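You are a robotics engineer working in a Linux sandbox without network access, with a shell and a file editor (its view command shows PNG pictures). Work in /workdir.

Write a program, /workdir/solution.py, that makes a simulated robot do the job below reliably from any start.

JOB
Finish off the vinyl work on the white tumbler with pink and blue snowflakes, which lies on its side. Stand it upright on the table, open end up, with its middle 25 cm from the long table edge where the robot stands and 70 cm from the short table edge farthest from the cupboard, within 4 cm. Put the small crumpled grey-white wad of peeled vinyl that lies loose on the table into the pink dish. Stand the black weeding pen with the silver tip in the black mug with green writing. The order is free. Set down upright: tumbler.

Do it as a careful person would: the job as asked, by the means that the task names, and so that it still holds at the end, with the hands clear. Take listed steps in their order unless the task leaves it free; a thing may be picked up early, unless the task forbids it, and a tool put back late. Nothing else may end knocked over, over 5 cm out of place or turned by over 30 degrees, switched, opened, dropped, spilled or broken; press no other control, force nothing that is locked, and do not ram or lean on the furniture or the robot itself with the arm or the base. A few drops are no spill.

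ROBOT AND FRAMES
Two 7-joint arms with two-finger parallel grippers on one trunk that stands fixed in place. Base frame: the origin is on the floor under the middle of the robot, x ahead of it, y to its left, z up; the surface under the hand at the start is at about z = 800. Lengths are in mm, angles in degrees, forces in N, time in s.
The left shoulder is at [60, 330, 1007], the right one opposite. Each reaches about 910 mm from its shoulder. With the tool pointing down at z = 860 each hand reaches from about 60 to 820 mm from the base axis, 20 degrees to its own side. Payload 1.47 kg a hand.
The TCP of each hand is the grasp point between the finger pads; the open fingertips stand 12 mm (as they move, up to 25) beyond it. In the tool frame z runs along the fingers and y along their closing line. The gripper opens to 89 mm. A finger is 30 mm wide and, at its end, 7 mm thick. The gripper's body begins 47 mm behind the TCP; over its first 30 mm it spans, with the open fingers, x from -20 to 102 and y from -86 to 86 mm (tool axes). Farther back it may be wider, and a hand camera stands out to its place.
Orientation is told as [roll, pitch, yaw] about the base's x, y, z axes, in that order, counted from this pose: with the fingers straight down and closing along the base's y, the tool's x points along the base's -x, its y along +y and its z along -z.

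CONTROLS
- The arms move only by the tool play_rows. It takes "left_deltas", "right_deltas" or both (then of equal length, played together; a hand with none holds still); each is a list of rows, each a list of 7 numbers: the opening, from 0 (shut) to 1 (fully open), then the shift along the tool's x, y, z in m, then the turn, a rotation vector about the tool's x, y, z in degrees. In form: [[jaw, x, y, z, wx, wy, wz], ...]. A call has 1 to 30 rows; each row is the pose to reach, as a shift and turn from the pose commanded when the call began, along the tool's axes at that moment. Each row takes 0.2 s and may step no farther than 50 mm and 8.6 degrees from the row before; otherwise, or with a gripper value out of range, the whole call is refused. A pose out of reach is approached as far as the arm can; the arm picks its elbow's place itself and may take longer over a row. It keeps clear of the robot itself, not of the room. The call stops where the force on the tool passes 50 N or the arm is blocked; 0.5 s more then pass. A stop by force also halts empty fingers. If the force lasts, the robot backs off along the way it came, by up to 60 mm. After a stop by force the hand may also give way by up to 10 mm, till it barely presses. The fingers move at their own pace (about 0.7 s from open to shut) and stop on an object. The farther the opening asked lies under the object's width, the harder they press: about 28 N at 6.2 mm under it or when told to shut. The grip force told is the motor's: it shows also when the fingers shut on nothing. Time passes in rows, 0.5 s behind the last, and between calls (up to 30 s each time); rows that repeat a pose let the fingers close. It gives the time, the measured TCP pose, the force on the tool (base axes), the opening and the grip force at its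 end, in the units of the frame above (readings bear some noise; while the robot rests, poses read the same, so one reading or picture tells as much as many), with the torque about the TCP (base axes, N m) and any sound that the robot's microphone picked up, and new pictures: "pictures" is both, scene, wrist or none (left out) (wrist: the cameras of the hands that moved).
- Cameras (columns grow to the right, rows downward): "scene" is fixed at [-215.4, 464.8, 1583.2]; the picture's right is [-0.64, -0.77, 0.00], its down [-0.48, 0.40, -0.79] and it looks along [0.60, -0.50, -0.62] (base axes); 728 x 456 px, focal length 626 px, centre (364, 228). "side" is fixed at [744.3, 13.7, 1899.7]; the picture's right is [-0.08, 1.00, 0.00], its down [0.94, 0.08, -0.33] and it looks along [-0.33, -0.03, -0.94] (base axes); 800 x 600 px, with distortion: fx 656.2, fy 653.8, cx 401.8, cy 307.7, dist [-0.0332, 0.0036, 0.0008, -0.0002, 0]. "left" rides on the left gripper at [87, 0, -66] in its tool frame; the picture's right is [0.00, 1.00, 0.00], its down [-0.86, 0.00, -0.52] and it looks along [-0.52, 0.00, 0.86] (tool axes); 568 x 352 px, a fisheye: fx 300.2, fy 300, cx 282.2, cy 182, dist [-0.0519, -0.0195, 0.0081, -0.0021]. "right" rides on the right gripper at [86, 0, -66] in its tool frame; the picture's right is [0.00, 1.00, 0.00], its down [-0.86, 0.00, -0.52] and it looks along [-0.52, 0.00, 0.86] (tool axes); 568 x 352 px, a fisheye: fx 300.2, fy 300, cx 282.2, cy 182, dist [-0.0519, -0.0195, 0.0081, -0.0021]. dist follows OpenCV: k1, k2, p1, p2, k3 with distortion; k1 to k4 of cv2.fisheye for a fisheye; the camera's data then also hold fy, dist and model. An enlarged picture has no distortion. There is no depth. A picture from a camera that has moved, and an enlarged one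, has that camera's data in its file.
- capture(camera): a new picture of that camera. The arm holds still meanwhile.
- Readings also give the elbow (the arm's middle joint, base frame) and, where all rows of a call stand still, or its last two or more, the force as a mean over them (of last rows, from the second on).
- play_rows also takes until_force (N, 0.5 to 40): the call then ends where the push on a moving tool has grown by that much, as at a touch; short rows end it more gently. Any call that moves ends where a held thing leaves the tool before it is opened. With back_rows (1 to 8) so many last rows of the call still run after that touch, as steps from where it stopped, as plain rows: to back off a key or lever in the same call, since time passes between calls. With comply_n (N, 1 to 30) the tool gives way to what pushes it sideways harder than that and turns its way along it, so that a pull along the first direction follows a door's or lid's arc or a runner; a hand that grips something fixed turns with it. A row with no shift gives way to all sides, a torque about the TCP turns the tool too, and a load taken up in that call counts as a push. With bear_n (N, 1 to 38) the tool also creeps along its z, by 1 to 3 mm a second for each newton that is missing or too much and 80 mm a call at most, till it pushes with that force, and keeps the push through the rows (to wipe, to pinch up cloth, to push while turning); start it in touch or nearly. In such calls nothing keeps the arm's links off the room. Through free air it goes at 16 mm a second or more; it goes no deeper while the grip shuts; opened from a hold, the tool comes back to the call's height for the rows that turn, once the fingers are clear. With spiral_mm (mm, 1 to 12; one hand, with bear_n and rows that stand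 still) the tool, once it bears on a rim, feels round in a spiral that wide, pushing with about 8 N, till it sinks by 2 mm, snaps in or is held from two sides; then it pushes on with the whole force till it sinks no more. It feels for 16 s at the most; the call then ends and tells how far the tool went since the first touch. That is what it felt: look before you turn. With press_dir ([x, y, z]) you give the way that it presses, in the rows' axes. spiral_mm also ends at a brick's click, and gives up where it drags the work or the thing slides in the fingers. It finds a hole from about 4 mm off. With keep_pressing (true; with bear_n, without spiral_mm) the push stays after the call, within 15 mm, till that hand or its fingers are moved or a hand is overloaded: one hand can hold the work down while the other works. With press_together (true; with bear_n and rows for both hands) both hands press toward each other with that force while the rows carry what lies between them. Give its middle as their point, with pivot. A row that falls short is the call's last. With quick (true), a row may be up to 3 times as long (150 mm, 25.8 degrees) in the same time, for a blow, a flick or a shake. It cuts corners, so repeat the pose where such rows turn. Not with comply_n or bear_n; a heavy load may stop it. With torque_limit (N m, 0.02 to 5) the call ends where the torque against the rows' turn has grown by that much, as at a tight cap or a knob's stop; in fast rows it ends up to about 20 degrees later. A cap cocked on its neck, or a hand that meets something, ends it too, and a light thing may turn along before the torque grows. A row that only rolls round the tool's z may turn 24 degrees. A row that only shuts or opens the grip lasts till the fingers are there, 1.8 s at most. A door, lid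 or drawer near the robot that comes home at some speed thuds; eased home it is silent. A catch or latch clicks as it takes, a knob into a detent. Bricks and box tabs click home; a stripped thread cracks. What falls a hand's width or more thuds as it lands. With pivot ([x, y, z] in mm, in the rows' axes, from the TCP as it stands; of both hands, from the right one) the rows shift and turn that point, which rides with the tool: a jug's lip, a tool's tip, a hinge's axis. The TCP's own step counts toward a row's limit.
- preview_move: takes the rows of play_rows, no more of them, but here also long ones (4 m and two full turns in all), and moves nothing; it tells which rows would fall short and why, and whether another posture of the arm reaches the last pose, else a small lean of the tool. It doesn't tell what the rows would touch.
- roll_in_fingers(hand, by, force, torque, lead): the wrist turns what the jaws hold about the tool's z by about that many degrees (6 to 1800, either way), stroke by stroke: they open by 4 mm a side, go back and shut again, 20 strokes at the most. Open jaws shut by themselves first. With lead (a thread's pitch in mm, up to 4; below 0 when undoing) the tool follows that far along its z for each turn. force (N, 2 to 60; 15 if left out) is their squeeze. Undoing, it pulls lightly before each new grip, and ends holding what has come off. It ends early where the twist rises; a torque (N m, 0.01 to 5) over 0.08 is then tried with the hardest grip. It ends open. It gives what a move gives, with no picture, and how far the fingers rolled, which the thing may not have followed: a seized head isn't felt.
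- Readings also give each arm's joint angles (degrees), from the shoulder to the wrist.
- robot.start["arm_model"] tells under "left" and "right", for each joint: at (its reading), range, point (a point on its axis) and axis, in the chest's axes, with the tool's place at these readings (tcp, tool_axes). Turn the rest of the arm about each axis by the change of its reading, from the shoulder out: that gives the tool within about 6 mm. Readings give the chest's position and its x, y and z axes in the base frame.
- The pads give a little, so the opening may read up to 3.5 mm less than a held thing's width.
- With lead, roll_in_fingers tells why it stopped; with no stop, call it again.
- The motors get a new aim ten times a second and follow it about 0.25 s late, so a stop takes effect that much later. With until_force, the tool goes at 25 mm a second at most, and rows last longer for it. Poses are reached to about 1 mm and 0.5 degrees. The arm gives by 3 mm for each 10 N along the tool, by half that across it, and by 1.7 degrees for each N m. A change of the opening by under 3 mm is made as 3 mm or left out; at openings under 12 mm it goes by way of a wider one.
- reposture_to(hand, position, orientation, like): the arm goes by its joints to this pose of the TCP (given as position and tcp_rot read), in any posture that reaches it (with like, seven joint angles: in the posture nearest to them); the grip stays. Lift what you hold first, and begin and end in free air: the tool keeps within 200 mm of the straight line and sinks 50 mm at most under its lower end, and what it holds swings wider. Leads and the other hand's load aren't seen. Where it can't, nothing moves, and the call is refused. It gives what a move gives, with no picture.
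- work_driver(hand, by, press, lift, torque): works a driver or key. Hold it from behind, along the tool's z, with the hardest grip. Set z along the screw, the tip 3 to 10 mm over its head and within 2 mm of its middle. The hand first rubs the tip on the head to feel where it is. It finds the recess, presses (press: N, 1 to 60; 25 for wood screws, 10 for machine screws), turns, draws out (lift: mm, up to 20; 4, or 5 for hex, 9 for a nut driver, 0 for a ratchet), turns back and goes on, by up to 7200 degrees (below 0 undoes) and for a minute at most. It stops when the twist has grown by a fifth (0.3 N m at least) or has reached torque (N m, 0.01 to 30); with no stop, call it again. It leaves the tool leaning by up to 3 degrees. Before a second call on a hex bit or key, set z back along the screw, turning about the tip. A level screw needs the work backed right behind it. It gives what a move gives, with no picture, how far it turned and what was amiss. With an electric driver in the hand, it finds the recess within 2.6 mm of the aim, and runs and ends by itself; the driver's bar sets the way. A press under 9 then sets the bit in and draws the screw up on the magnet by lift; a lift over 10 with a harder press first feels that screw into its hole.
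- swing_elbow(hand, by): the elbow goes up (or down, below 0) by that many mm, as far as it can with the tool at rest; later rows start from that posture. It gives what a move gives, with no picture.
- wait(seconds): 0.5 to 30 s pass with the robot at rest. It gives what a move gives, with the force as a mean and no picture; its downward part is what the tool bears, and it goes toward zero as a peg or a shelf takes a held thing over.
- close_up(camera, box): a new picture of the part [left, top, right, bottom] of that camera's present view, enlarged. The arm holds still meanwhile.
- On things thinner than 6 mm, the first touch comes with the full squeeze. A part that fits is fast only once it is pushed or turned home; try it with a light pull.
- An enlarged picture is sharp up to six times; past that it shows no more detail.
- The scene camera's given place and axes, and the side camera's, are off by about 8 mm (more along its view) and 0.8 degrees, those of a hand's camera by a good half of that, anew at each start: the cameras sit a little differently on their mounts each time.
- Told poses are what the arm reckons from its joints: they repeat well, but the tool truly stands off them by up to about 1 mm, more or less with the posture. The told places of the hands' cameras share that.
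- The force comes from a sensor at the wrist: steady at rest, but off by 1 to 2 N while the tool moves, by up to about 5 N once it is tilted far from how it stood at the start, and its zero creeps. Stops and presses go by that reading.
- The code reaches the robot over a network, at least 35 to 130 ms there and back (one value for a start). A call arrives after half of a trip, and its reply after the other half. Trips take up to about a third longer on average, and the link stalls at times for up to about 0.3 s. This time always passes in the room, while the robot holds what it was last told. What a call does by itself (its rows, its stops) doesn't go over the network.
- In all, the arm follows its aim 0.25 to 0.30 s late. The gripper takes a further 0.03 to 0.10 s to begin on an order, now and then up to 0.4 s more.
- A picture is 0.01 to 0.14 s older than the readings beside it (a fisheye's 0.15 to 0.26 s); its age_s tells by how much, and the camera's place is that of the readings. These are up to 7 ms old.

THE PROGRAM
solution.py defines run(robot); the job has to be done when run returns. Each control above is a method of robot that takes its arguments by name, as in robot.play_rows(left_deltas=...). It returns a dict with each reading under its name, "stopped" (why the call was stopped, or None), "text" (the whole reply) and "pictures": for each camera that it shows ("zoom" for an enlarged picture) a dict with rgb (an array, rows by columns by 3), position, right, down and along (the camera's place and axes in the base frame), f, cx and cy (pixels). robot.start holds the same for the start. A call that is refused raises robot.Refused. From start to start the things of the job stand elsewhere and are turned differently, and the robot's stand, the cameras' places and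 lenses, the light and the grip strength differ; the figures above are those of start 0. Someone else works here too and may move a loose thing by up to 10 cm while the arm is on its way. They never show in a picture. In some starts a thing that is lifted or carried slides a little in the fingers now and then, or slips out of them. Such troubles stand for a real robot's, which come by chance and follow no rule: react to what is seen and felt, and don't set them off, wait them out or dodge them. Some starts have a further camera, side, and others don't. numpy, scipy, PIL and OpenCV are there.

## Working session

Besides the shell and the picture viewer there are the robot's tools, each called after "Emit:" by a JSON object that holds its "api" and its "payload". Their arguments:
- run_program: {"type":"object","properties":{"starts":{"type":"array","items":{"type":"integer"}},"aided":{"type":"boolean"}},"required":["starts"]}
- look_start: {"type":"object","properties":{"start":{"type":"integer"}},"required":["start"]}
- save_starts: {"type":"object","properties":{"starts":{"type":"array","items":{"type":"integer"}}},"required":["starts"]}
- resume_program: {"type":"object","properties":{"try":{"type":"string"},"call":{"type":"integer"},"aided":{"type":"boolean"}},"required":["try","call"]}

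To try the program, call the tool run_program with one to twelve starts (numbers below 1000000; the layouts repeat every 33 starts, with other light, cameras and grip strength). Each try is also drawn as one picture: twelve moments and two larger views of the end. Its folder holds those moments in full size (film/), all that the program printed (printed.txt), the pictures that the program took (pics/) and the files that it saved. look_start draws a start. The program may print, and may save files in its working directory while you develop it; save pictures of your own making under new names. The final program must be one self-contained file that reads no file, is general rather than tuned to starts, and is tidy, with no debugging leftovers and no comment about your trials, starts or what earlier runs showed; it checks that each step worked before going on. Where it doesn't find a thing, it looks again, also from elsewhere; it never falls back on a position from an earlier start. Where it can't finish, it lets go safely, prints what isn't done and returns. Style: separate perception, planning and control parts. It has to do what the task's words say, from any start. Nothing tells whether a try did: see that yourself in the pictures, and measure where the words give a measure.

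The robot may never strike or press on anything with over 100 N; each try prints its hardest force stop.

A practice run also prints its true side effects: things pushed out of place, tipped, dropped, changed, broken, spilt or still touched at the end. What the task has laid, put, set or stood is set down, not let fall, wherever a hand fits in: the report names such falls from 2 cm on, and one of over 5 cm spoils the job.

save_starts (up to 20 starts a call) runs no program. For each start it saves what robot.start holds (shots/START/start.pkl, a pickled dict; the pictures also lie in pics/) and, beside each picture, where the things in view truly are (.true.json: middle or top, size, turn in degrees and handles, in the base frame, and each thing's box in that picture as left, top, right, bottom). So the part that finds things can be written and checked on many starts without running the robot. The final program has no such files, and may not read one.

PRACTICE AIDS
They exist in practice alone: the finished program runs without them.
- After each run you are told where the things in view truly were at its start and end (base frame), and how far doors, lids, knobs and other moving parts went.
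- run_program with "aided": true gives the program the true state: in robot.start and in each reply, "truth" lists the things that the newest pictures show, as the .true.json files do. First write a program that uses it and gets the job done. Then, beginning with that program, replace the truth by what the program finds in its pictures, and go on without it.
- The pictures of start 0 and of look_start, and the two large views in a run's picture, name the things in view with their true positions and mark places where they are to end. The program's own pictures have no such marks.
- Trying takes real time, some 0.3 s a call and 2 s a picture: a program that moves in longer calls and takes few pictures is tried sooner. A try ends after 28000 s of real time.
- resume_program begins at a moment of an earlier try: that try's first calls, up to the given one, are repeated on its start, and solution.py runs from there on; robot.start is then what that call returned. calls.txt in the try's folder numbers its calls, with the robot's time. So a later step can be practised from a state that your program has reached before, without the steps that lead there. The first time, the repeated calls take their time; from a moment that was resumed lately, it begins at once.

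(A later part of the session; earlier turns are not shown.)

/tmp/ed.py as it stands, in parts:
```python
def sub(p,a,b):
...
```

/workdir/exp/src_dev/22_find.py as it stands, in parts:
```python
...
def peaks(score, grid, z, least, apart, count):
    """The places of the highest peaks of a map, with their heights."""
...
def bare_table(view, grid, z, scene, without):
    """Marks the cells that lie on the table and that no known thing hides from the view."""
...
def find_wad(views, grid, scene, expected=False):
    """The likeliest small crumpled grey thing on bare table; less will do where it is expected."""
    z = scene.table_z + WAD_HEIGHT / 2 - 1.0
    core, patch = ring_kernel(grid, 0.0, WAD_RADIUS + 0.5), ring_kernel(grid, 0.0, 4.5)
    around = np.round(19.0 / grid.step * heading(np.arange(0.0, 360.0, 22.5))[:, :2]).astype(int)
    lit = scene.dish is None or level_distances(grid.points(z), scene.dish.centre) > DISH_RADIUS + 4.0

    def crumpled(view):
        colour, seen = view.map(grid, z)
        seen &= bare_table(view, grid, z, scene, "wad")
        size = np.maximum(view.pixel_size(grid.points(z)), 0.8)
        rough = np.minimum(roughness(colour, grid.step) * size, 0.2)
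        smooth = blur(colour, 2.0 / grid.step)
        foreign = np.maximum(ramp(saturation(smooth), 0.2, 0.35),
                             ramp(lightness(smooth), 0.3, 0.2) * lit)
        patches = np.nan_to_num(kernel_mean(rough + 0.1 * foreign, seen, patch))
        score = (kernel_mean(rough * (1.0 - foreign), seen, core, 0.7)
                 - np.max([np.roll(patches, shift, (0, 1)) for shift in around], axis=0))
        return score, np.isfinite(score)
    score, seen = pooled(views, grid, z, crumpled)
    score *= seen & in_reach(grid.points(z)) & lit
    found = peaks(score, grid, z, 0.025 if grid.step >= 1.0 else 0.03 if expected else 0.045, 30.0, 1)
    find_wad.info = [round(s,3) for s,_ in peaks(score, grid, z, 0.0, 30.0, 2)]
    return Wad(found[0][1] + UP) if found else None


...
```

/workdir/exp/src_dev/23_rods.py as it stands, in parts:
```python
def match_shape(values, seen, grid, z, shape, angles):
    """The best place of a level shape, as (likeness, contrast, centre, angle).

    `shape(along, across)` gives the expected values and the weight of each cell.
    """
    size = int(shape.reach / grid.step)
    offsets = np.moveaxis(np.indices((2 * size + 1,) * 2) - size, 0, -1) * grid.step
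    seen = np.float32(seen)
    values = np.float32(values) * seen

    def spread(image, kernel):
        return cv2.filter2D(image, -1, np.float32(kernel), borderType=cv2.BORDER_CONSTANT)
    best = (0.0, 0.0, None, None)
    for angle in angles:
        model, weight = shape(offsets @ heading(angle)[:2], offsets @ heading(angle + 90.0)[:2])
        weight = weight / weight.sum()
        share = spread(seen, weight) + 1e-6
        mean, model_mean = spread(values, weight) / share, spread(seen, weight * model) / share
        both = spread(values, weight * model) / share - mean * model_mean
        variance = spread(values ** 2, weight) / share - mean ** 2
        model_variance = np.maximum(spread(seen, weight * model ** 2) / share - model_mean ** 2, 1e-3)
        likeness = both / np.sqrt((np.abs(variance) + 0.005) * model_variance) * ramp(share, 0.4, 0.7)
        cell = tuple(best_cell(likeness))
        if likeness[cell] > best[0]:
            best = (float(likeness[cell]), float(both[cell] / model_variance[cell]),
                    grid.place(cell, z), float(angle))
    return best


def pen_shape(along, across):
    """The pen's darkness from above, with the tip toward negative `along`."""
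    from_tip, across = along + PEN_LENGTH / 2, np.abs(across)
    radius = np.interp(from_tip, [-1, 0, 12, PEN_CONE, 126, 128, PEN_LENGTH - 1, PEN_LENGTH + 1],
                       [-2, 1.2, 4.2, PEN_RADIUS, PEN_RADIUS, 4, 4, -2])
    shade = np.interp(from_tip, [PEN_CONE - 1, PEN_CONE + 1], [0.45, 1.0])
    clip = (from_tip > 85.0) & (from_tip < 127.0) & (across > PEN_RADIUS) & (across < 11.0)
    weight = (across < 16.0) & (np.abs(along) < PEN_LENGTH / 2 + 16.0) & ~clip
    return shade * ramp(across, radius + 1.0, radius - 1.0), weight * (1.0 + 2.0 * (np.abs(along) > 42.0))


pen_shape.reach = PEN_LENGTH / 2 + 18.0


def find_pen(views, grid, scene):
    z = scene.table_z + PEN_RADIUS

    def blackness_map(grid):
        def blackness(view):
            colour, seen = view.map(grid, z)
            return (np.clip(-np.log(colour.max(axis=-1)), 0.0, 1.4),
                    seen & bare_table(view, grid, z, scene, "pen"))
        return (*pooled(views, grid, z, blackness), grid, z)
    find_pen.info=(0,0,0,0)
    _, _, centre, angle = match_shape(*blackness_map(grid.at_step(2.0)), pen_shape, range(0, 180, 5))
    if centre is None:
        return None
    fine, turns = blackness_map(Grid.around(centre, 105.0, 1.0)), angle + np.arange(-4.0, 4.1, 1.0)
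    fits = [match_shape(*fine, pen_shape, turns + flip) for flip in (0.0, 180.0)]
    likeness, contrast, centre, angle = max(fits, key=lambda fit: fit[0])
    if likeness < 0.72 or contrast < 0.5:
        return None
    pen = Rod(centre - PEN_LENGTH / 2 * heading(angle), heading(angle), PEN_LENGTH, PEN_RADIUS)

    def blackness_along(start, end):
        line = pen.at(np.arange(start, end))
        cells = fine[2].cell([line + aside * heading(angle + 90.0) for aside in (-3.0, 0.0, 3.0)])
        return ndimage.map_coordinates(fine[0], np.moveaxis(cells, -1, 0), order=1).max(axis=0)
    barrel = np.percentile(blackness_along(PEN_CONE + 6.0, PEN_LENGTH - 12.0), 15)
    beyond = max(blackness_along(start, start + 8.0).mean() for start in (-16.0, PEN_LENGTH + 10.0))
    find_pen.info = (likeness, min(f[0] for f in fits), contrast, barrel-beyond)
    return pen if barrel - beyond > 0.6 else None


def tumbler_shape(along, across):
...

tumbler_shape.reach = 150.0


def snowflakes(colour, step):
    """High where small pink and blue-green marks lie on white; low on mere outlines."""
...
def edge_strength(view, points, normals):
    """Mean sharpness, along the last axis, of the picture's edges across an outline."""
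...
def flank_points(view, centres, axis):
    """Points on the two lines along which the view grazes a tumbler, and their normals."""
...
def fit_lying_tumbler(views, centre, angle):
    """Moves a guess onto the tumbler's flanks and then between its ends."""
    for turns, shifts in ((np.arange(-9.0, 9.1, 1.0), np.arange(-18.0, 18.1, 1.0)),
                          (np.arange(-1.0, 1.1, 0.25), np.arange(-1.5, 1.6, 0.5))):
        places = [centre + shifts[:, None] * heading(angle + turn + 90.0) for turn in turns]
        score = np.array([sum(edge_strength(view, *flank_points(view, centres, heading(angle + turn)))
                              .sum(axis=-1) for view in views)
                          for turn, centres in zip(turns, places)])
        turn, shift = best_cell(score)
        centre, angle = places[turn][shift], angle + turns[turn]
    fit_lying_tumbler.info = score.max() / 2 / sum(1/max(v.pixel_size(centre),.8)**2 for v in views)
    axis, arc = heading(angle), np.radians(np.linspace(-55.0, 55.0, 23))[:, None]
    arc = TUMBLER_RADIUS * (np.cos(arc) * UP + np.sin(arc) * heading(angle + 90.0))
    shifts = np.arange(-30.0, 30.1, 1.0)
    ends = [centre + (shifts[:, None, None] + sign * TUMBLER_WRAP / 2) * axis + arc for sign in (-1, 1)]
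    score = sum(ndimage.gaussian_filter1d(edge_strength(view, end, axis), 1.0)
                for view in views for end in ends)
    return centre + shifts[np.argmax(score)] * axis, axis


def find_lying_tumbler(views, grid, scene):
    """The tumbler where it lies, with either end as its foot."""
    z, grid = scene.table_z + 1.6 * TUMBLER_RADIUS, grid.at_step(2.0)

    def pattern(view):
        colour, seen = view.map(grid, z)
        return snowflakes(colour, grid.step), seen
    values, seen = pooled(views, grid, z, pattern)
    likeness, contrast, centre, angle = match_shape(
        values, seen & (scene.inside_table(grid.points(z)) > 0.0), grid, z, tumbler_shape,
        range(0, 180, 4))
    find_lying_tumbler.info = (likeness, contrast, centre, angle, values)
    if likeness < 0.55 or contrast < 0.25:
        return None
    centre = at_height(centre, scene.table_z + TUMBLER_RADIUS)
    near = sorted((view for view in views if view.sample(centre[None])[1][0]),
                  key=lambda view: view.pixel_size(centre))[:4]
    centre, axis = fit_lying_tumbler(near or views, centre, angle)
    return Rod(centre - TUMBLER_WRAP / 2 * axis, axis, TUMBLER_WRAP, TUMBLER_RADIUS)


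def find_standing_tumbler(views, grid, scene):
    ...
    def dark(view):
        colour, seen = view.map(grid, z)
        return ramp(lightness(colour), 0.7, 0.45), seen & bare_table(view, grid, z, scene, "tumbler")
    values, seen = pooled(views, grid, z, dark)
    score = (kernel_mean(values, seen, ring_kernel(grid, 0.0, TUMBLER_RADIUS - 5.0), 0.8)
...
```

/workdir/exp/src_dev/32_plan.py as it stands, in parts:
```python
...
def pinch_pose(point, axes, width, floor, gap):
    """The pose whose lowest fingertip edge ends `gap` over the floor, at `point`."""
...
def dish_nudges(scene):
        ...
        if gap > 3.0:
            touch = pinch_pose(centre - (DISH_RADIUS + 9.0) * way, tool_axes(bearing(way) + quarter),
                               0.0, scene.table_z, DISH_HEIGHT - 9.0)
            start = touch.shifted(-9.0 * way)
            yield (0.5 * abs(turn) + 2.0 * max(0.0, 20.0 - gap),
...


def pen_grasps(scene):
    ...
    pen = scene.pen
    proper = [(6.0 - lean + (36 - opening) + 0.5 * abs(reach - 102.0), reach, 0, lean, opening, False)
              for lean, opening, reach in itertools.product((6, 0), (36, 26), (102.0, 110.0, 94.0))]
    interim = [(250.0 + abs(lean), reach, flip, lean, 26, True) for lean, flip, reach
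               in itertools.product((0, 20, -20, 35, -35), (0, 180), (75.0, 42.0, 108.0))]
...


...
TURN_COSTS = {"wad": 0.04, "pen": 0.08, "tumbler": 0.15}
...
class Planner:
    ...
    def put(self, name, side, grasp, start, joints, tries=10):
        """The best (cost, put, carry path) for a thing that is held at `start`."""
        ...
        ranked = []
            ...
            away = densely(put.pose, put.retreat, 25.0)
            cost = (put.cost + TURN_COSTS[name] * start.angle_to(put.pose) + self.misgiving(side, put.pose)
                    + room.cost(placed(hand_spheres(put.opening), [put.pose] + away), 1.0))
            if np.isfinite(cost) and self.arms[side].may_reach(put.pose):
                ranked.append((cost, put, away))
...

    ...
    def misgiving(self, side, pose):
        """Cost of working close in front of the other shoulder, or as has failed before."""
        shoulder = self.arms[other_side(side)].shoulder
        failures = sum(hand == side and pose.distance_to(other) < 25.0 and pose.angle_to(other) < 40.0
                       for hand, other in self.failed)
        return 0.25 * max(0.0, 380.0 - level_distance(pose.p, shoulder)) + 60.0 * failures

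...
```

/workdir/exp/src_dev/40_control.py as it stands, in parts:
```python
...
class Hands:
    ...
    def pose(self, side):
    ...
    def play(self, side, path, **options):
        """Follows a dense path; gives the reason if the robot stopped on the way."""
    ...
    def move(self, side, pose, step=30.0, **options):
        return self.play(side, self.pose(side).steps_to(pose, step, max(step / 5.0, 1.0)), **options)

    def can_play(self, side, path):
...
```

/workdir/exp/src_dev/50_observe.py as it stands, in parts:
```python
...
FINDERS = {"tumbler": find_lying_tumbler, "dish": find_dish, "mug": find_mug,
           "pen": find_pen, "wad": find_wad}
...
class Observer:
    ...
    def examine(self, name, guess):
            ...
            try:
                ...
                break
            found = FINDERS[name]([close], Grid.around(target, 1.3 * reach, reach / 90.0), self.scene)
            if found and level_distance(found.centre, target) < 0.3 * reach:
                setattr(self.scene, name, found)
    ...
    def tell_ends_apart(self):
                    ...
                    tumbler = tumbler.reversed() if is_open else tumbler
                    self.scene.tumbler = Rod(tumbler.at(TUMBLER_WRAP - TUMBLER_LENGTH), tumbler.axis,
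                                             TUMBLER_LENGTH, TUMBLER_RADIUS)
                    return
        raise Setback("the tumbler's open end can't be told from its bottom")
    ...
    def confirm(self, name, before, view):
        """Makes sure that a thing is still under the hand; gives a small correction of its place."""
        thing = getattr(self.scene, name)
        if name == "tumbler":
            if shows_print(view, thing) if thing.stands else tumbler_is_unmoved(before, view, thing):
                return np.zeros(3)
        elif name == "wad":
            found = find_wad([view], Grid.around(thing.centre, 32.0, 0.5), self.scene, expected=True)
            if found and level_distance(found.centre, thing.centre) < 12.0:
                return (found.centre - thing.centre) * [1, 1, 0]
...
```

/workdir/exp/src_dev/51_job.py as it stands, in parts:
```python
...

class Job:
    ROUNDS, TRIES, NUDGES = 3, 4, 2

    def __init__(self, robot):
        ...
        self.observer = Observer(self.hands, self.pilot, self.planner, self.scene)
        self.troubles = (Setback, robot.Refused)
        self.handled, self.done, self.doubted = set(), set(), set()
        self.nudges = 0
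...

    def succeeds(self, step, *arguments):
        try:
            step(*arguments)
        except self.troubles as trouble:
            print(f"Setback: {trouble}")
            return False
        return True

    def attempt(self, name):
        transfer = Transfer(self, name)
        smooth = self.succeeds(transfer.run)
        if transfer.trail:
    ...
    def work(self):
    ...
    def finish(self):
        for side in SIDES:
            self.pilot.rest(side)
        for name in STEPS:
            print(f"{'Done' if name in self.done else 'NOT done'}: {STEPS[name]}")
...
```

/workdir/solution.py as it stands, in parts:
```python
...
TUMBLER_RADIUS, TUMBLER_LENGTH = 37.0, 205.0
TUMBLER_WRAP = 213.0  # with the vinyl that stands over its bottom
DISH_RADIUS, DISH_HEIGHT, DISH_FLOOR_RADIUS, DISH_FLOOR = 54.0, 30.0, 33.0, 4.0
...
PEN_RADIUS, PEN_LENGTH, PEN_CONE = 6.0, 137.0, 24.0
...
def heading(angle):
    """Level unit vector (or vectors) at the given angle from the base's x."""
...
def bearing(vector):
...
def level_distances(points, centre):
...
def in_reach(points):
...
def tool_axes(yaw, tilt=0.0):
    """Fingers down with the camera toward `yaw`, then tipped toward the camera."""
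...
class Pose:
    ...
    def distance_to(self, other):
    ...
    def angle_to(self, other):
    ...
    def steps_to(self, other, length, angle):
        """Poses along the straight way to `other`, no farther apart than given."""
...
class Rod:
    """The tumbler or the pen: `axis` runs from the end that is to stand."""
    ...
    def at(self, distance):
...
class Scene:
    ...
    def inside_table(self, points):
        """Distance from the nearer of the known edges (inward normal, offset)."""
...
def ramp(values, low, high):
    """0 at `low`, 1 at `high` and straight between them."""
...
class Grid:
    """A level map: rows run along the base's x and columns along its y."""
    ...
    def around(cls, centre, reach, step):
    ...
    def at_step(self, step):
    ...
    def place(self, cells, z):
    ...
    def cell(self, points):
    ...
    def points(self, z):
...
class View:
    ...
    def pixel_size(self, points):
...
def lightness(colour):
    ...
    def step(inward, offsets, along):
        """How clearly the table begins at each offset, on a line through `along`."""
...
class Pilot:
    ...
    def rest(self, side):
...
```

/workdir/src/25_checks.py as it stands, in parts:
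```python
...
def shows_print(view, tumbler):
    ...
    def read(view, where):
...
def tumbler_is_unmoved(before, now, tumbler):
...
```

```bash
cd /workdir && cat dev/ed.py && sed -i '/\.info/d' src/*.py && cat > dev/clean1.py <<'EOF'
exec(open('dev/ed.py').read())
def s(f,a,b):
    p='src/'+f
    t=open(p).read()
    assert t.count(a)==1,(f,a,t.count(a))
    open(p,'w').write(t.replace(a,b))
def head(f,title):
    p='src/'+f
    t=open(p).read()
    bar='# '+'-'*75+'\n'
    open(p,'w').write(bar+'# '+title+'\n'+bar+'\n'+t)
head('21_table.py','Perception: the table and the cameras\' mounts')
head('22_find.py','Perception: dish, mug and wad')
head('23_rods.py','Perception: pen and tumbler')
head('24_clutter.py','Perception: the other things on the table')
head('25_checks.py','Perception: things at the hand and in their places')

s('22_find.py','''    lit = scene.dish is None or level_distances(grid.points(z), scene.dish.centre) > DISH_RADIUS + 4.0
''','''    points = grid.points(z)
    lit = scene.dish is None or level_distances(points, scene.dish.centre) > DISH_RADIUS + 4.0
''')
s('22_find.py','''        size = np.maximum(view.pixel_size(grid.points(z)), 0.8)
        rough''','''        size = np.maximum(view.pixel_size(points), 0.8)
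        rough''')
s('22_find.py','''    score *= seen & in_reach(grid.points(z)) & lit
    found = peaks(score, grid, z, 0.025 if grid.step >= 1.0 else 0.03 if expected else 0.045, 30.0, 1)
''','''    score *= seen & in_reach(points) & lit
    least = 0.025 if grid.step >= 1.0 else 0.03 if expected else 0.045
    found = peaks(score, grid, z, least, 30.0, 1)
''')
s('23_rods.py','''def match_shape(values, seen, grid, z, shape, angles):''','''def match_shape(values, seen, grid, z, shape, reach, angles):''')
s('23_rods.py','''    `shape(along, across)` gives the expected values and the weight of each cell.
    """
    size = int(shape.reach / grid.step)''','''    `shape(along, across)` gives the expected value and the weight of each cell within `reach`.
    """
    size = int(reach / grid.step)''')
s('23_rods.py','''        variance = spread(values ** 2, weight) / share - mean ** 2
        model_variance = np.maximum(spread(seen, weight * model ** 2) / share - model_mean ** 2, 1e-3)
        likeness = both / np.sqrt((np.abs(variance) + 0.005) * model_variance) * ramp(share, 0.4, 0.7)
''','''        variance = np.abs(spread(values ** 2, weight) / share - mean ** 2) + 0.005
        model_variance = spread(seen, weight * model ** 2) / share - model_mean ** 2
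        model_variance = np.maximum(model_variance, 1e-3)
        likeness = both / np.sqrt(variance * model_variance) * ramp(share, 0.4, 0.7)
''')
s('23_rods.py','''    weight = (across < 16.0) & (np.abs(along) < PEN_LENGTH / 2 + 16.0) & ~clip
    return shade * ramp(across, radius + 1.0, radius - 1.0), weight * (1.0 + 2.0 * (np.abs(along) > 42.0))


pen_shape.reach = PEN_LENGTH / 2 + 18.0
''','''    counted = (across < 16.0) & (np.abs(along) < PEN_LENGTH / 2 + 16.0) & ~clip
    weight = counted * (1.0 + 2.0 * (np.abs(along) > 42.0))
    return shade * ramp(across, radius + 1.0, radius - 1.0), weight
''')
s('23_rods.py','''    z = scene.table_z + PEN_RADIUS

    def blackness_map''','''    z, reach = scene.table_z + PEN_RADIUS, PEN_LENGTH / 2 + 18.0

    def blackness_map''')
s('23_rods.py','''    _, _, centre, angle = match_shape(*blackness_map(grid.at_step(2.0)), pen_shape, range(0, 180, 5))
''','''    coarse = blackness_map(grid.at_step(2.0))
    _, _, centre, angle = match_shape(*coarse, pen_shape, reach, range(0, 180, 5))
''')
s('23_rods.py','''match_shape(*fine, pen_shape, turns + flip)''','''match_shape(*fine, pen_shape, reach, turns + flip)''')
s('23_rods.py','''

tumbler_shape.reach = 150.0
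''','')
s('23_rods.py','''    likeness, contrast, centre, angle = match_shape(
        values, seen & (scene.inside_table(grid.points(z)) > 0.0), grid, z, tumbler_shape,
        range(0, 180, 4))
''','''    seen &= scene.inside_table(grid.points(z)) > 0.0
    likeness, contrast, centre, angle = match_shape(
        values, seen, grid, z, tumbler_shape, 150.0, range(0, 180, 4))
''')
s('23_rods.py','''    """Moves a guess onto the tumbler's flanks and then between its ends."""
''','''    """Moves a guess onto the tumbler's flanks and then between its ends."""
    def flank_strength(centres, axis):
        return sum(edge_strength(view, *flank_points(view, centres, axis)).sum(axis=-1)
                   for view in views)
''')
s('23_rods.py','''        score = np.array([sum(edge_strength(view, *flank_points(view, centres, heading(angle + turn)))
                              .sum(axis=-1) for view in views)
                          for turn, centres in zip(turns, places)])
''','''        score = np.array([flank_strength(centres, heading(angle + turn))
                          for turn, centres in zip(turns, places)])
''')
s('23_rods.py','''    ends = [centre + (shifts[:, None, None] + sign * TUMBLER_WRAP / 2) * axis + arc for sign in (-1, 1)]
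''','''    ends = [centre + (shifts[:, None, None] + sign * TUMBLER_WRAP / 2) * axis + arc
            for sign in (-1, 1)]
''')
s('23_rods.py','''        return ramp(lightness(colour), 0.7, 0.45), seen & bare_table(view, grid, z, scene, "tumbler")
''','''        seen &= bare_table(view, grid, z, scene, "tumbler")
        return ramp(lightness(colour), 0.7, 0.45), seen
''')
s('32_plan.py','''            touch = pinch_pose(centre - (DISH_RADIUS + 9.0) * way, tool_axes(bearing(way) + quarter),
                               0.0, scene.table_z, DISH_HEIGHT - 9.0)
''','''            axes = tool_axes(bearing(way) + quarter)
            touch = pinch_pose(centre - (DISH_RADIUS + 9.0) * way, axes, 0.0, scene.table_z,
                               DISH_HEIGHT - 9.0)
''')
s('32_plan.py','''    proper = [(6.0 - lean + (36 - opening) + 0.5 * abs(reach - 102.0), reach, 0, lean, opening, False)
              for lean, opening, reach in itertools.product((6, 0), (36, 26), (102.0, 110.0, 94.0))]
''','''    proper = [(42.0 - lean - opening + 0.5 * abs(reach - 102.0), reach, 0, lean, opening, False)
              for lean, opening, reach in itertools.product((6, 0), (36, 26), (102.0, 110.0, 94.0))]
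''')
s('32_plan.py','''            cost = (put.cost + TURN_COSTS[name] * start.angle_to(put.pose) + self.misgiving(side, put.pose)
''','''            cost = (put.cost + TURN_COSTS[name] * start.angle_to(put.pose)
                    + self.misgiving(side, put.pose)
''')
s('32_plan.py','''        failures = sum(hand == side and pose.distance_to(other) < 25.0 and pose.angle_to(other) < 40.0
                       for hand, other in self.failed)
''','''        failures = sum(pose.distance_to(other) < 25.0 and pose.angle_to(other) < 40.0
                       for hand, other in self.failed if hand == side)
''')
s('40_control.py','''        return self.play(side, self.pose(side).steps_to(pose, step, max(step / 5.0, 1.0)), **options)
''','''        path = self.pose(side).steps_to(pose, step, max(step / 5.0, 1.0))
        return self.play(side, path, **options)
''')
s('50_observe.py','''            found = FINDERS[name]([close], Grid.around(target, 1.3 * reach, reach / 90.0), self.scene)
''','''            near = Grid.around(target, 1.3 * reach, reach / 90.0)
            found = FINDERS[name]([close], near, self.scene)
''')
s('50_observe.py','''                    self.scene.tumbler = Rod(tumbler.at(TUMBLER_WRAP - TUMBLER_LENGTH), tumbler.axis,
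                                             TUMBLER_LENGTH, TUMBLER_RADIUS)
''','''                    bottom = tumbler.at(TUMBLER_WRAP - TUMBLER_LENGTH)
                    self.scene.tumbler = Rod(bottom, tumbler.axis, TUMBLER_LENGTH, TUMBLER_RADIUS)
''')
s('50_observe.py','''        """Makes sure that a thing is still under the hand; gives a small correction of its place."""
        thing = getattr(self.scene, name)
        if name == "tumbler":
            if shows_print(view, thing) if thing.stands else tumbler_is_unmoved(before, view, thing):
                return np.zeros(3)
        elif name == "wad":
            found = find_wad([view], Grid.around(thing.centre, 32.0, 0.5), self.scene, expected=True)
''','''        """Makes sure that a thing is still under the hand; gives a small shift of its place."""
        thing = getattr(self.scene, name)
        if name == "tumbler":
            if (shows_print(view, thing) if thing.stands
                    else tumbler_is_unmoved(before, view, thing)):
                return np.zeros(3)
        elif name == "wad":
            near = Grid.around(thing.centre, 32.0, 0.5)
            found = find_wad([view], near, self.scene, expected=True)
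''')
EOF
python3 dev/clean1.py && cat > dev/build.py <<'EOF'
import glob,sys
parts=[open(f).read().strip('\n') for f in sorted(glob.glob('/workdir/src/*.py'))]
if len(sys.argv)>1: parts+= [open(f).read().strip('\n') for f in sys.argv[1:]]
open('/workdir/solution.py','w').write('\n\n\n'.join(parts)+'\n')
EOF
python3 dev/build.py && awk 'length>100{print FILENAME": "FNR": "length}' solution.py; python3 -m pyflakes solution.py; python3 -m pycodestyle --max-line-length=100 solution.py | head; python3 -c "import solution"; grep -n "reach = \|\.reach\|info" solution.py; cat exp/spy.py
```

```text
def sub(p,a,b):
    p='/workdir/src/'+p
    s=open(p).read(); assert s.count(a)==1,(p,s.count(a),a); open(p,'w').write(s.replace(a,b))
def between(p,a,b,new):
    p='/workdir/src/'+p
    s=open(p).read(); i=s.index(a); j=s.index(b,i) if b else len(s); open(p,'w').write(s[:i]+new+s[j:])
915:    z, reach = scene.table_z + PEN_RADIUS, PEN_LENGTH / 2 + 18.0


# ---- dev logging ----
import pickle, time, sys, traceback
np.set_printoptions(precision=1,suppress=True,linewidth=200)
LOGF=open('trace.txt','w'); LOG=[]; TR=[None]; T0=time.time()
def say(*a): print(*a,file=LOGF,flush=True)
NAMES={'wad':'vinyl wad','pen':'weeding pen','tumbler':'snowflake tumbler','dish':'scrap dish','mug':'steel mug'}
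class Spy:
    def __init__(s,r): s.r=r; s.start=r.start; s.Refused=r.Refused; s.n=0; s.truth=[]
    def __getattr__(s,n):
        def f(**k):
            s.n+=1
            try: o=getattr(s.r,n)(**k)
            except s.Refused as e: say('  #',s.n,n,'REFUSED',str(e)[:200]); raise
            s.truth=o.get('truth',s.truth)
            if n in('play_rows','reposture_to'):
                h=k.get('hand') or ('left' if 'left_deltas' in k else 'right')
                say('  #',s.n,o['t'],n[:4],h[0],len(k.get(h+'_deltas',[])),o[h+'_position'],'F',o[h+'_ft_force'],'w',o[h+'_grip_width'],o[h+'_finger_force'],(o['stopped'] or '')[:90],*[l for l in o['text'].split('\n') if not l.startswith(('left','right','chest','t:','truth','stop'))])
                t=TR[0]
                if t and t.trail and t.side==h and 'truth' in o and t.hands.opening[h]==0:
                    P=read_pose(o,h); T=[x for x in o['truth'] if x['name']==NAMES[t.name]]
                    if T: x=min(T,key=lambda x:np.linalg.norm(P.p-x['centre'])); say('     IN',t.name,P.to_tool(x['centre']),'tilt',x['tilt'],'z',x['foot_top_z'][0])
            if n=='preview_move' and 'every row' not in o['text']: say('  #',s.n,'preview',o['text'][:260])
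            return o
        return f
def brief(x):
    if isinstance(x,Rod): return f'Rod{x.centre} b{bearing(x.axis):.0f} z{x.axis[2]:.2f}'
    if isinstance(x,Mug): return f'Mug{x.centre} h{x.handle}'
    if isinstance(x,(Wad,Dish)): return f'{x.centre}'
    if isinstance(x,Pose): return f'P{x.p} x{bearing(x.axes[:,0]):.0f} z{bearing(x.axes[:,2]):.0f} t{np.degrees(np.arccos(-x.axes[2,2])):.0f}'
    if isinstance(x,(Grasp,Put)): return f'{type(x).__name__} {brief(x.pose)} o{x.opening}'
    if isinstance(x,(float,np.floating)): return f'{x:.3g}'
    if isinstance(x,np.ndarray): return str(x) if x.size<13 else '..'
    if isinstance(x,(tuple,list)): return '('+' '.join(map(brief,x))+')' if len(x)<7 and not any(isinstance(e,list) and len(e)>4 for e in x) else '('+' '.join(brief(e) for e in x if not isinstance(e,list))[:150]+')' if isinstance(x,tuple) else f'[{len(x)}]'
    if isinstance(x,(View,Grid,Scene)): return ''
    return str(x)[:40]
def logged(fn,name,args=False):
    def g(*a,**k):
        t=time.time(); G=globals().get(name,fn); r=fn(*a,**k); info=getattr(G,'info','')
        say(name,*([brief(x) for x in a if isinstance(x,(str,Pose))] if args else []),'->',brief(r),brief(info),f'{time.time()-t:.1f}s' if time.time()-t>1 else ''); return r
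    return g
for n in('calibrate','find_edges','find_dish','find_mug','find_pen','find_wad','find_wad_under_rim','find_lying_tumbler','find_standing_tumbler','foot_is_open','dish_contents','tumbler_is_unmoved','tumbler_in_hand','slide_by_print','slide_by_mouth','pen_end_error','parallax_rise','pen_is_in_mug','shows_print'):
    globals()[n]=logged(globals()[n],n)
for k in FINDERS: FINDERS[k]=globals()[FINDERS[k].__name__]
for c,ns in((Planner,('pick','nudge')),(Observer,('confirm','lies_on_table','sees_wad_under_rim','mug_is_unmoved','is_in_place')),(Hands,('lower_to_touch',)),(Transfer,('carry_to_place',))):
    for n in ns: setattr(c,n,logged(getattr(c,n),n,True))
_travel=Pilot.travel
def travel(s,side,goal):
    r=_travel(s,side,goal)
    if not r: say('TRAVEL FAILED',side,brief(goal))
    return r
Pilot.travel=travel
_route=Planner.route
def route(s,**k):
    r=_route(s,**k)
    if not r: say('NO ROUTE',k['side'],brief(k['start']),brief(k['goal']))
    return r
Planner.route=route
_view=Observer.view
def view(s,side,picture=None):
    f=sys._getframe(1); names=[]
    while f and f.f_code.co_name not in('attempt','work'): names.append(f.f_code.co_name); nm=f.f_locals.get('name'); names+=[nm] if isinstance(nm,str) and nm not in names else []; f=f.f_back
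    tag='/'.join(n for n in names[::-1] if n not in('view','view_from','views_of','look_down','<listcomp>','g','run','trun','locate','succeeds','<genexpr>'))
    picture=picture or s.hands.picture(side)
    LOG.append(dict(tag=tag,cam=side,pic=picture,st={k:v for k,v in s.hands.readings.items() if k not in('pictures','text')}))
    T=[t for t in s.hands.robot.truth if t['name'] in NAMES.values()]
    say('VIEW',len(LOG)-1,side,tag,*([f"{t['name'][-4:]}{[int(v) for v in t['centre']]}{int(t['yaw'])}/{t['tilt']}".replace(' ','') for t in T] if 'sweep' not in tag and 'zoom' not in tag else []))
    return _view(s,side,picture)
Observer.view=view
_trun=Transfer.run
def trun(s):
    TR[0]=s; say('=====',s.name)
    try: _trun(s)
    except Exception as e: say('SETBACK',repr(e)); raise
Transfer.run=trun
def run(robot):
    job=Job(Spy(robot))
    try: job.work()
    finally:
        pickle.dump(LOG,open('log.pkl','wb'))
        pickle.dump(({s:(c.mount,c.tint) for s,c in job.observer.cameras.items()},job.scene.table_z,(job.scene.long_edge,job.scene.short_edge)),open('cal.pkl','wb'))
        job.finish(); say('real',time.time()-T0)
python3.13: No module named pyflakes
python3.13: No module named pycodestyle
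```

```bash
cd /workdir && cat > dev/clean2.py <<'EOF'
exec(open('dev/ed.py').read())
sub('51_job.py','''        self.troubles = (Setback, robot.Refused)
''','')
sub('51_job.py','''    def succeeds(self, step, *arguments):
        try:
            step(*arguments)
        except self.troubles as trouble:
            print(f"Setback: {trouble}")
            return False
        return True

''','')
sub('51_job.py','''class Job:
''','''def succeeds(step, *arguments):
    """Runs a step; whatever goes wrong in it is told and ends that step alone."""
    try:
        step(*arguments)
    except Exception as trouble:
        print(f"{type(trouble).__name__}: {trouble}")
        return False
    return True


class Job:
    """Tries each step till a look shows that it is done."""

''')
t=open('src/51_job.py').read().replace('self.succeeds(','succeeds(')
open('src/51_job.py','w').write(t)
sub('51_job.py','''            self.pilot.rest(side)
        for name''','''            succeeds(self.pilot.rest, side)
        for name''')
sub('51_job.py','''    try:
        job.work()
    finally:
        job.finish()''','''    succeeds(job.work)
    job.finish()''')
EOF
python3 dev/clean2.py && python3 dev/build.py && tail -90 solution.py && cat > dev/lint.py <<'EOF'
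import ast,builtins,re,symtable,collections
src=open('/workdir/solution.py').read(); tree=ast.parse(src)
top=symtable.symtable(src,'s','exec')
glob={s.get_name() for s in top.get_symbols() if s.is_assigned() or s.is_imported() or s.is_namespace()}
def walk(t):
    for s in t.get_symbols():
        if s.is_global() and s.is_referenced() and s.get_name() not in glob and not hasattr(builtins,s.get_name()): print('undefined',t.get_name(),s.get_name())
    for c in t.get_children(): walk(c)
walk(top)
words=collections.Counter(re.findall(r'[A-Za-z_]\w*',src))
for n in ast.walk(tree):
    if isinstance(n,(ast.FunctionDef,ast.ClassDef)) and words[n.name]<2: print('unused def',n.name)
    if isinstance(n,ast.FunctionDef):
        st={x.id for x in ast.walk(n) if isinstance(x,ast.Name) and isinstance(x.ctx,ast.Store)}|{a.arg for a in n.args.args}
        ld={x.id for x in ast.walk(n) if isinstance(x,ast.Name) and isinstance(x.ctx,ast.Load)}
        for v in st-ld-{'_','self'}: print('unused local',n.name,v)
for g in glob:
    if words[g]<2: print('unused global',g)
attrs={x.attr for x in ast.walk(tree) if isinstance(x,ast.Attribute) and isinstance(x.ctx,ast.Store)}
ld={x.attr for x in ast.walk(tree) if isinstance(x,ast.Attribute) and isinstance(x.ctx,ast.Load)}
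print('attrs never read',attrs-ld)
print('long',[i+1 for i,l in enumerate(src.split('\n')) if len(l)>100], 'trailing',[i+1 for i,l in enumerate(src.split('\n')) if l!=l.rstrip()], 'blank3', len(re.findall(r'\n\n\n\n',src)))
EOF
python3 dev/lint.py; grep -n "#" solution.py | grep -v "# ---"; grep -n "open(\|pickle\|truth\|sleep" solution.py
```

```text
        if hands.opening[side] > 0.0 and self.pose.distance_to(grasp.pose) <= grasp.standoff + 15.0:
            hands.grip(side, hands.opening[side])
            hands.move(side, grasp.hover, 15.0)
        else:
            hands.move(side, self.pose.shifted(130.0 * UP), 15.0)


def succeeds(step, *arguments):
    """Runs a step; whatever goes wrong in it is told and ends that step alone."""
    try:
        step(*arguments)
    except Exception as trouble:
        print(f"{type(trouble).__name__}: {trouble}")
        return False
    return True


class Job:
    """Tries each step till a look shows that it is done."""

    ROUNDS, TRIES, NUDGES = 3, 4, 2

    def __init__(self, robot):
        self.scene = Scene()
        self.hands = Hands(robot)
        self.planner = Planner(robot.start, self.scene)
        self.pilot = Pilot(self.hands, self.planner)
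        self.observer = Observer(self.hands, self.pilot, self.planner, self.scene)
        self.handled, self.done, self.doubted = set(), set(), set()
        self.nudges = 0

    def check(self, name):
        self.doubted.discard(name)
        self.done.discard(name)
        if self.observer.is_in_place(name):
            self.scene.put_in_place(name, getattr(self.scene, name))
            self.done.add(name)

    def free_wad(self):
        """Slides the dish a little way off a wad that has rolled under its rim."""
        hands = self.hands
        if self.nudges == self.NUDGES or not self.observer.sees_wad_under_rim():
            return
        side, poses = self.planner.nudge()
        if poses is None:
            raise Setback("the dish can't be slid off the wad")
        hover, start, end = poses
        if not self.pilot.send(side, hover):
            raise Setback("the hand did not get to the dish")
        hands.grip(side, 0.0)
        if not hands.move(side, start, 8.0, until_force=3.0):
            self.nudges += 1
            hands.move(side, end, 2.0, until_force=6.0)
            hands.move(side, start, 10.0)
        hands.move(side, hover, 15.0)
        hands.grip(side, FULL_OPENING)

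    def attempt(self, name):
        transfer = Transfer(self, name)
        smooth = succeeds(transfer.run)
        if transfer.trail:
            self.handled.add(name)
            if not smooth:
                self.doubted |= self.done
        if name in self.handled:
            succeeds(self.check, name)
        if (name == "wad" and name not in self.done and self.scene.dish and not transfer.trail
                and (transfer.grasp is None or self.scene.wad_is_under_rim())):
            succeeds(self.free_wad)

    def work(self):
        self.observer.survey()
        for _ in range(self.ROUNDS):
            for name, _ in itertools.product(STEPS, range(self.TRIES)):
                if name not in self.done:
                    self.attempt(name)
            for name in sorted(self.doubted):
                succeeds(self.check, name)

    def finish(self):
        for side in SIDES:
            succeeds(self.pilot.rest, side)
        for name in STEPS:
            print(f"{'Done' if name in self.done else 'NOT done'}: {STEPS[name]}")


def run(robot):
    job = Job(robot)
    succeeds(job.work)
    job.finish()
attrs never read set()
long [] trailing [] blank3 0
19:# The job.
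24:# The things.
27:TUMBLER_WRAP = 213.0  # with the vinyl that stands over its bottom
33:# The part of the room that is mapped, and the part in which the things are looked for.
38:# The hand.
46:# Geometry
142:# What is known of the table and the things on it
291:    wad_rolls_at: float = None  # the yaw of a pinch under which the wad began to roll
328:# Perception: pictures and maps
530:# Perception: the table and the cameras' mounts
653:# Perception: dish, mug and wad
869:# Perception: pen and tumbler
1053:# Perception: the other things on the table
1118:# Perception: things at the hand and in their places
1228:# Planning: the arm and the room
1300:        joints[3] = max(joints[3], 30.0)  # an outstretched elbow bends the usual way
1379:# Planning: grasps, set-downs and the ways between them
1382:HOVER = 65.0  # how far back the fingers wait over a small thing
1383:NUDGE = 20.0  # how far the dish is slid off a wad that lies under its rim
1576:    TRAVEL_HEIGHT = 295.0  # of the hand's lowest part over the table
1581:        self.failed = []  # (side, pose) of grasps and set-downs that came to nothing
1780:# Control
1935:# The job: looking
1941:# To look at a thing: the camera's distance, how far around it to enlarge, the tool's tilts.
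1947:# Places of the left camera (x, y, height over the table, yaw, tilt); the right one mirrors them.
2207:# The job: doing
1037:def foot_is_open(view, tumbler):
1887:    def ease_open(self, side, opening):
2113:                is_open = foot_is_open(close, tumbler)
2355:        self.hands.ease_open(self.side, put.opening)
2393:        self.hands.ease_open(self.side, self.grasp.opening)
```

Emit:
{"api": "run_program", "payload": {"starts": [66,74], "aided": false}}

```text
start 66: the program ran to its end; ended at 312 s after 219 calls; force stops 0; side effects: none; picture: runs/033_start66/film.png
truly, at the start (base frame, mm): snowflake tumbler middle [638.0, 163.0, 837.0], turned -112.0 degrees; craft table top [630.0, 150.0, 800.0], turned -90.0 degrees; vinyl wad middle [478.0, 158.0, 806.0], turned -44.0 degrees; scrap dish middle [357.0, 143.0, 815.0], turned 103.0 degrees; weeding pen middle [248.0, 9.0, 807.0], turned -90.0 degrees; steel mug middle [232.0, -333.0, 844.0], turned -161.0 degrees; vinyl wad middle [353.0, 157.0, 811.0], turned 103.0 degrees; vinyl overhang middle [542.0, 201.0, 836.0], its own corners [[538.0, 202.0, 800.0], [538.0, 202.0, 800.0], [546.0, 199.0, 800.0], [546.0, 199.0, 800.0]], 39% lying open; weeding pen button middle [315.0, 10.0, 806.0], slid to -0.0 (shut 0.0, open 5.0); tumbler cradle middle [545.0, -270.0, 821.0], turned -90.0 degrees; blank tumbler middle [695.0, -275.0, 902.0], turned -90.0 degrees
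truly, at the end (base frame, mm): snowflake tumbler middle [429.0, 304.0, 903.0], turned 15.0 degrees; craft table top [630.0, 150.0, 800.0], turned -90.0 degrees; vinyl wad middle [358.0, 131.0, 810.0], turned 20.0 degrees; scrap dish middle [357.0, 143.0, 815.0], turned 103.0 degrees; weeding pen middle [228.0, -380.0, 875.0], turned -171.0 degrees; steel mug middle [231.0, -337.0, 844.0], turned -162.0 degrees; epoxy cup middle [485.0, 650.0, 831.0], turned -90.0 degrees; resin ball middle [502.0, 479.0, 823.0], turned -90.0 degrees; long vinyl strip middle [445.0, 336.0, 876.0], its own corners [[460.0, 325.0, 925.0], [430.0, 341.0, 814.0], [425.0, 341.0, 816.0], [457.0, 329.0, 927.0]], 21% lying open; microfibre cloth middle [543.0, -608.0, 803.0], its own corners [[466.0, -533.0, 803.0], [470.0, -680.0, 805.0], [617.0, -680.0, 804.0], [613.0, -533.0, 803.0]], 100% lying open; eye bolt middle [550.0, 484.0, 808.0], turned 100.0 degrees; paint brush middle [545.0, -480.0, 804.0], turned -2.0 degrees; vinyl squeegee middle [490.0, -401.0, 805.0], turned -82.0 degrees; epoxy brush middle [465.0, 840.0, 804.0], turned -87.0 degrees; heat gun switch middle [639.0, 735.0, 857.0], turned to -12.0 degrees (shut -12.0, open 12.0); resin ball middle [620.0, 473.0, 826.0], turned -90.0 degrees
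truly, parts that move: weeding pen button slides from 0 (shut) to 5 (open) mm: -0 at the start, -0 to -0 on the way, -0 at the end; UV lamp key slides from 0 (shut) to 2 (open) mm: -0 at the start, -0 to -0 on the way, -0 at the end; heat gun switch turns from -12 (shut) to 12 (open) degrees: -12 at the start, -12 to -12 on the way, -12 at the end; kitchen scale tare button slides from 0 (shut) to 2 (open) mm: -0 at the start, -0 to -0 on the way, -0 at the end
Done: put the wad of vinyl into the pink dish
Done: stand the weeding pen in the black mug
Done: stand the tumbler upright at its place

start 74: the program ran to its end; ended at 367 s after 259 calls; force stops 1, the hardest at 50 N; side effects: none; picture: runs/033_start74/film.png
truly, at the start (base frame, mm): snowflake tumbler middle [688.0, 113.0, 837.0], turned -112.0 degrees; craft table top [680.0, 100.0, 800.0], turned -90.0 degrees; vinyl wad middle [246.0, 270.0, 806.0], turned 12.0 degrees; scrap dish middle [454.0, 28.0, 815.0], turned 69.0 degrees; weeding pen middle [298.0, -41.0, 807.0], turned -90.0 degrees; steel mug middle [368.0, -222.0, 844.0], turned 132.0 degrees; vinyl wad middle [459.0, 42.0, 811.0], turned 69.0 degrees; vinyl overhang middle [592.0, 151.0, 836.0], its own corners [[587.0, 152.0, 800.0], [588.0, 152.0, 800.0], [596.0, 149.0, 800.0], [596.0, 149.0, 800.0]], 39% lying open
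truly, at the end (base frame, mm): snowflake tumbler middle [482.0, 248.0, 903.0], turned -30.0 degrees; craft table top [680.0, 100.0, 800.0], turned -90.0 degrees; vinyl wad middle [450.0, 14.0, 810.0], turned -93.0 degrees; scrap dish middle [454.0, 28.0, 815.0], turned 69.0 degrees; weeding pen middle [370.0, -262.0, 876.0], turned -126.0 degrees; steel mug middle [368.0, -225.0, 844.0], turned 134.0 degrees; epoxy cup middle [535.0, 600.0, 831.0], turned -90.0 degrees; weeding pen button middle [377.0, -272.0, 942.0], slid to -0.0 (shut 0.0, open 5.0); resin ball middle [552.0, 429.0, 823.0], turned -90.0 degrees; vinyl squeegee middle [540.0, -451.0, 805.0], turned -82.0 degrees; epoxy brush middle [515.0, 790.0, 804.0], turned -87.0 degrees; paint brush middle [595.0, -530.0, 804.0], turned -2.0 degrees; microfibre cloth middle [593.0, -658.0, 803.0], its own corners [[516.0, -583.0, 803.0], [520.0, -730.0, 805.0], [667.0, -730.0, 804.0], [663.0, -583.0, 803.0]], 100% lying open; eye bolt middle [600.0, 434.0, 808.0], turned 100.0 degrees
truly, parts that move: heat gun switch turns from -12 (shut) to 12 (open) degrees: -12 at the start, -12 to -12 on the way, -12 at the end; weeding pen button slides from 0 (shut) to 5 (open) mm: -0 at the start, -0 to -0 on the way, -0 at the end; kitchen scale tare button slides from 0 (shut) to 2 (open) mm: -0 at the start, -0 to -0 on the way, -0 at the end
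Setback: the wad began to roll between the fingers
Done: put the wad of vinyl into the pink dish
Done: stand the weeding pen in the black mug
Done: stand the tumbler upright at its place
```

```bash
cd /workdir && ls runs/033_start74 && head -5 runs/033_start74/calls.txt | cut -c1-250 && grep -n -i "stop\|force" runs/033_start74/calls.txt | cut -c1-260 | head -30
```

```text
calls.txt
film
film.png
pics
printed.txt
solution.py
1 0.1 s capture
2 0.2 s capture
3 0.4 s preview_move
4 2.4 s play_rows
5 5.8 s reposture_to
```

View /workdir/runs/033_start74/film.png

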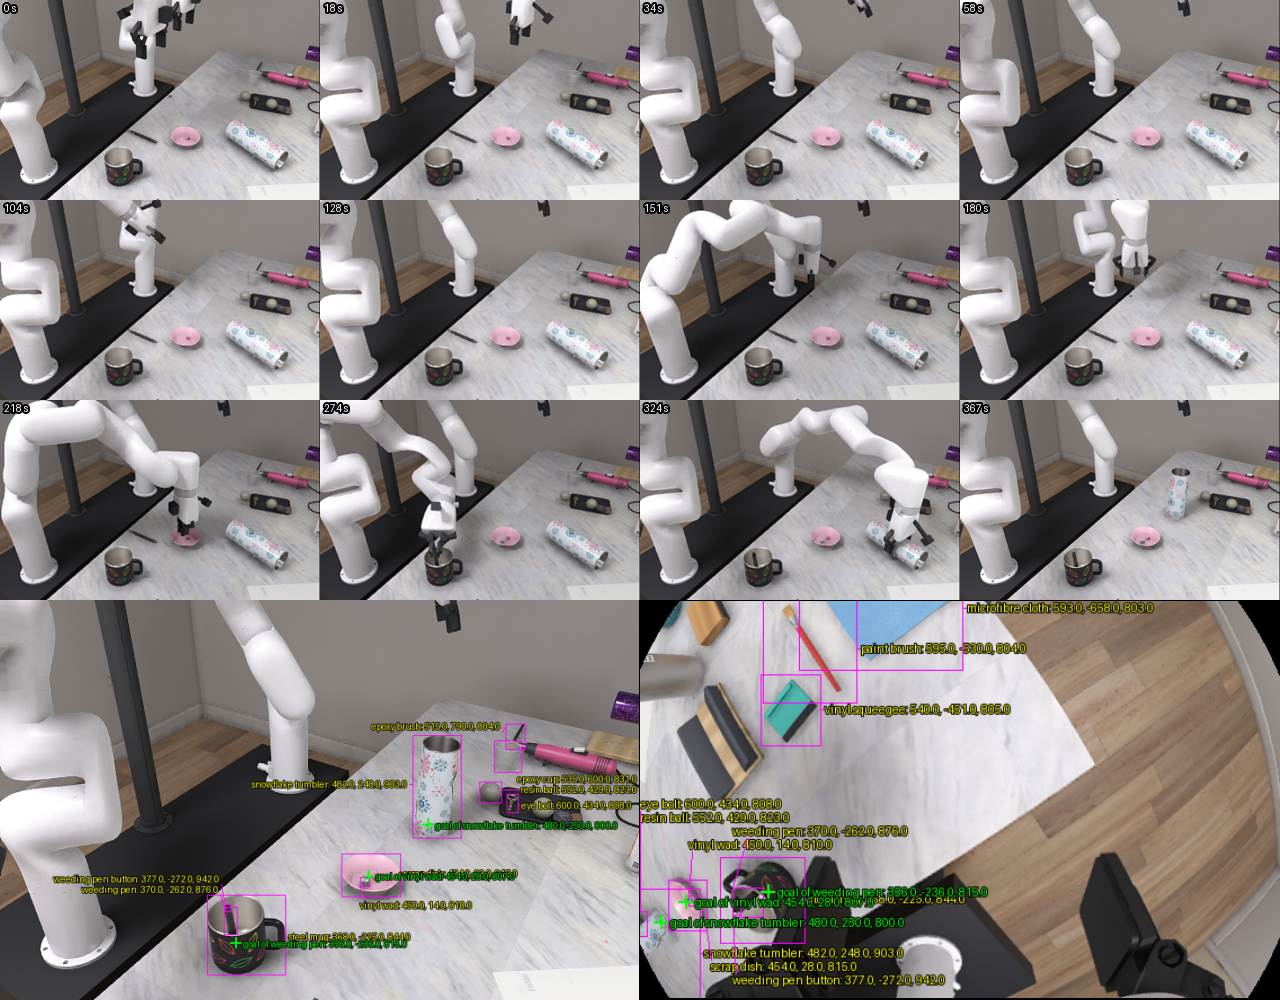

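```bash
cd /workdir && cp solution.py final_v1.py && python3 dev/build.py exp/spy.py && cat dev/t.sh
```

```text
#!/bin/bash
# brief trace
grep -v '^     IN' runs/$1/trace.txt | grep -v '^  #' | grep -v '/sweep' | grep -v '/zoom' | sed -E 's/ bler\[[^]]*\][-0-9\/]*//; s/ pen\[[^]]*\][-0-9\/]*//; s/ mug\[[^]]*\][-0-9\/]*//; s/prepare\///; s/look_into_dish\///' | grep -v "^NO ROUTE" | uniq | cut -c1-130 | tail -${2:-60}
```

Emit:
{"api": "run_program", "payload": {"starts": [74], "aided": true}}

```text
start 74: the program ran to its end; ended at 375 s after 260 calls; force stops 0; side effects: none; picture: runs/034_start74/film.png
truly, at the start (base frame, mm): snowflake tumbler middle [688.0, 113.0, 837.0], turned -112.0 degrees; craft table top [680.0, 100.0, 800.0], turned -90.0 degrees; vinyl wad middle [246.0, 270.0, 806.0], turned 12.0 degrees; scrap dish middle [454.0, 28.0, 815.0], turned 69.0 degrees; weeding pen middle [298.0, -41.0, 807.0], turned -90.0 degrees; steel mug middle [368.0, -222.0, 844.0], turned 132.0 degrees; vinyl wad middle [459.0, 42.0, 811.0], turned 69.0 degrees; vinyl overhang middle [592.0, 151.0, 836.0], its own corners [[587.0, 152.0, 800.0], [588.0, 152.0, 800.0], [596.0, 149.0, 800.0], [596.0, 149.0, 800.0]], 39% lying open
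truly, at the end (base frame, mm): snowflake tumbler middle [482.0, 251.0, 903.0], turned 13.0 degrees; craft table top [680.0, 100.0, 800.0], turned -90.0 degrees; vinyl wad middle [449.0, 15.0, 810.0], turned -49.0 degrees; scrap dish middle [454.0, 28.0, 815.0], turned 69.0 degrees; weeding pen middle [370.0, -261.0, 876.0], turned -127.0 degrees; steel mug middle [368.0, -225.0, 844.0], turned 134.0 degrees; epoxy cup middle [535.0, 600.0, 831.0], turned -90.0 degrees; weeding pen button middle [377.0, -272.0, 942.0], slid to -0.0 (shut 0.0, open 5.0); resin ball middle [552.0, 429.0, 823.0], turned -90.0 degrees; vinyl squeegee middle [540.0, -451.0, 805.0], turned -82.0 degrees; epoxy brush middle [515.0, 790.0, 804.0], turned -87.0 degrees; paint brush middle [595.0, -530.0, 804.0], turned -2.0 degrees; microfibre cloth middle [593.0, -658.0, 803.0], its own corners [[516.0, -583.0, 803.0], [520.0, -730.0, 805.0], [667.0, -730.0, 804.0], [663.0, -583.0, 803.0]], 100% lying open; eye bolt middle [600.0, 434.0, 808.0], turned 100.0 degrees
truly, parts that move: heat gun switch turns from -12 (shut) to 12 (open) degrees: -12 at the start, -12 to -12 on the way, -12 at the end; weeding pen button slides from 0 (shut) to 5 (open) mm: -0 at the start, -0 to -0 on the way, -0 at the end; kitchen scale tare button slides from 0 (shut) to 2 (open) mm: -0 at the start, -0 to -0 on the way, -0 at the end
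Setback: the wad began to roll between the fingers
Done: put the wad of vinyl into the pink dish
Done: stand the weeding pen in the black mug
Done: stand the tumbler upright at its place
```

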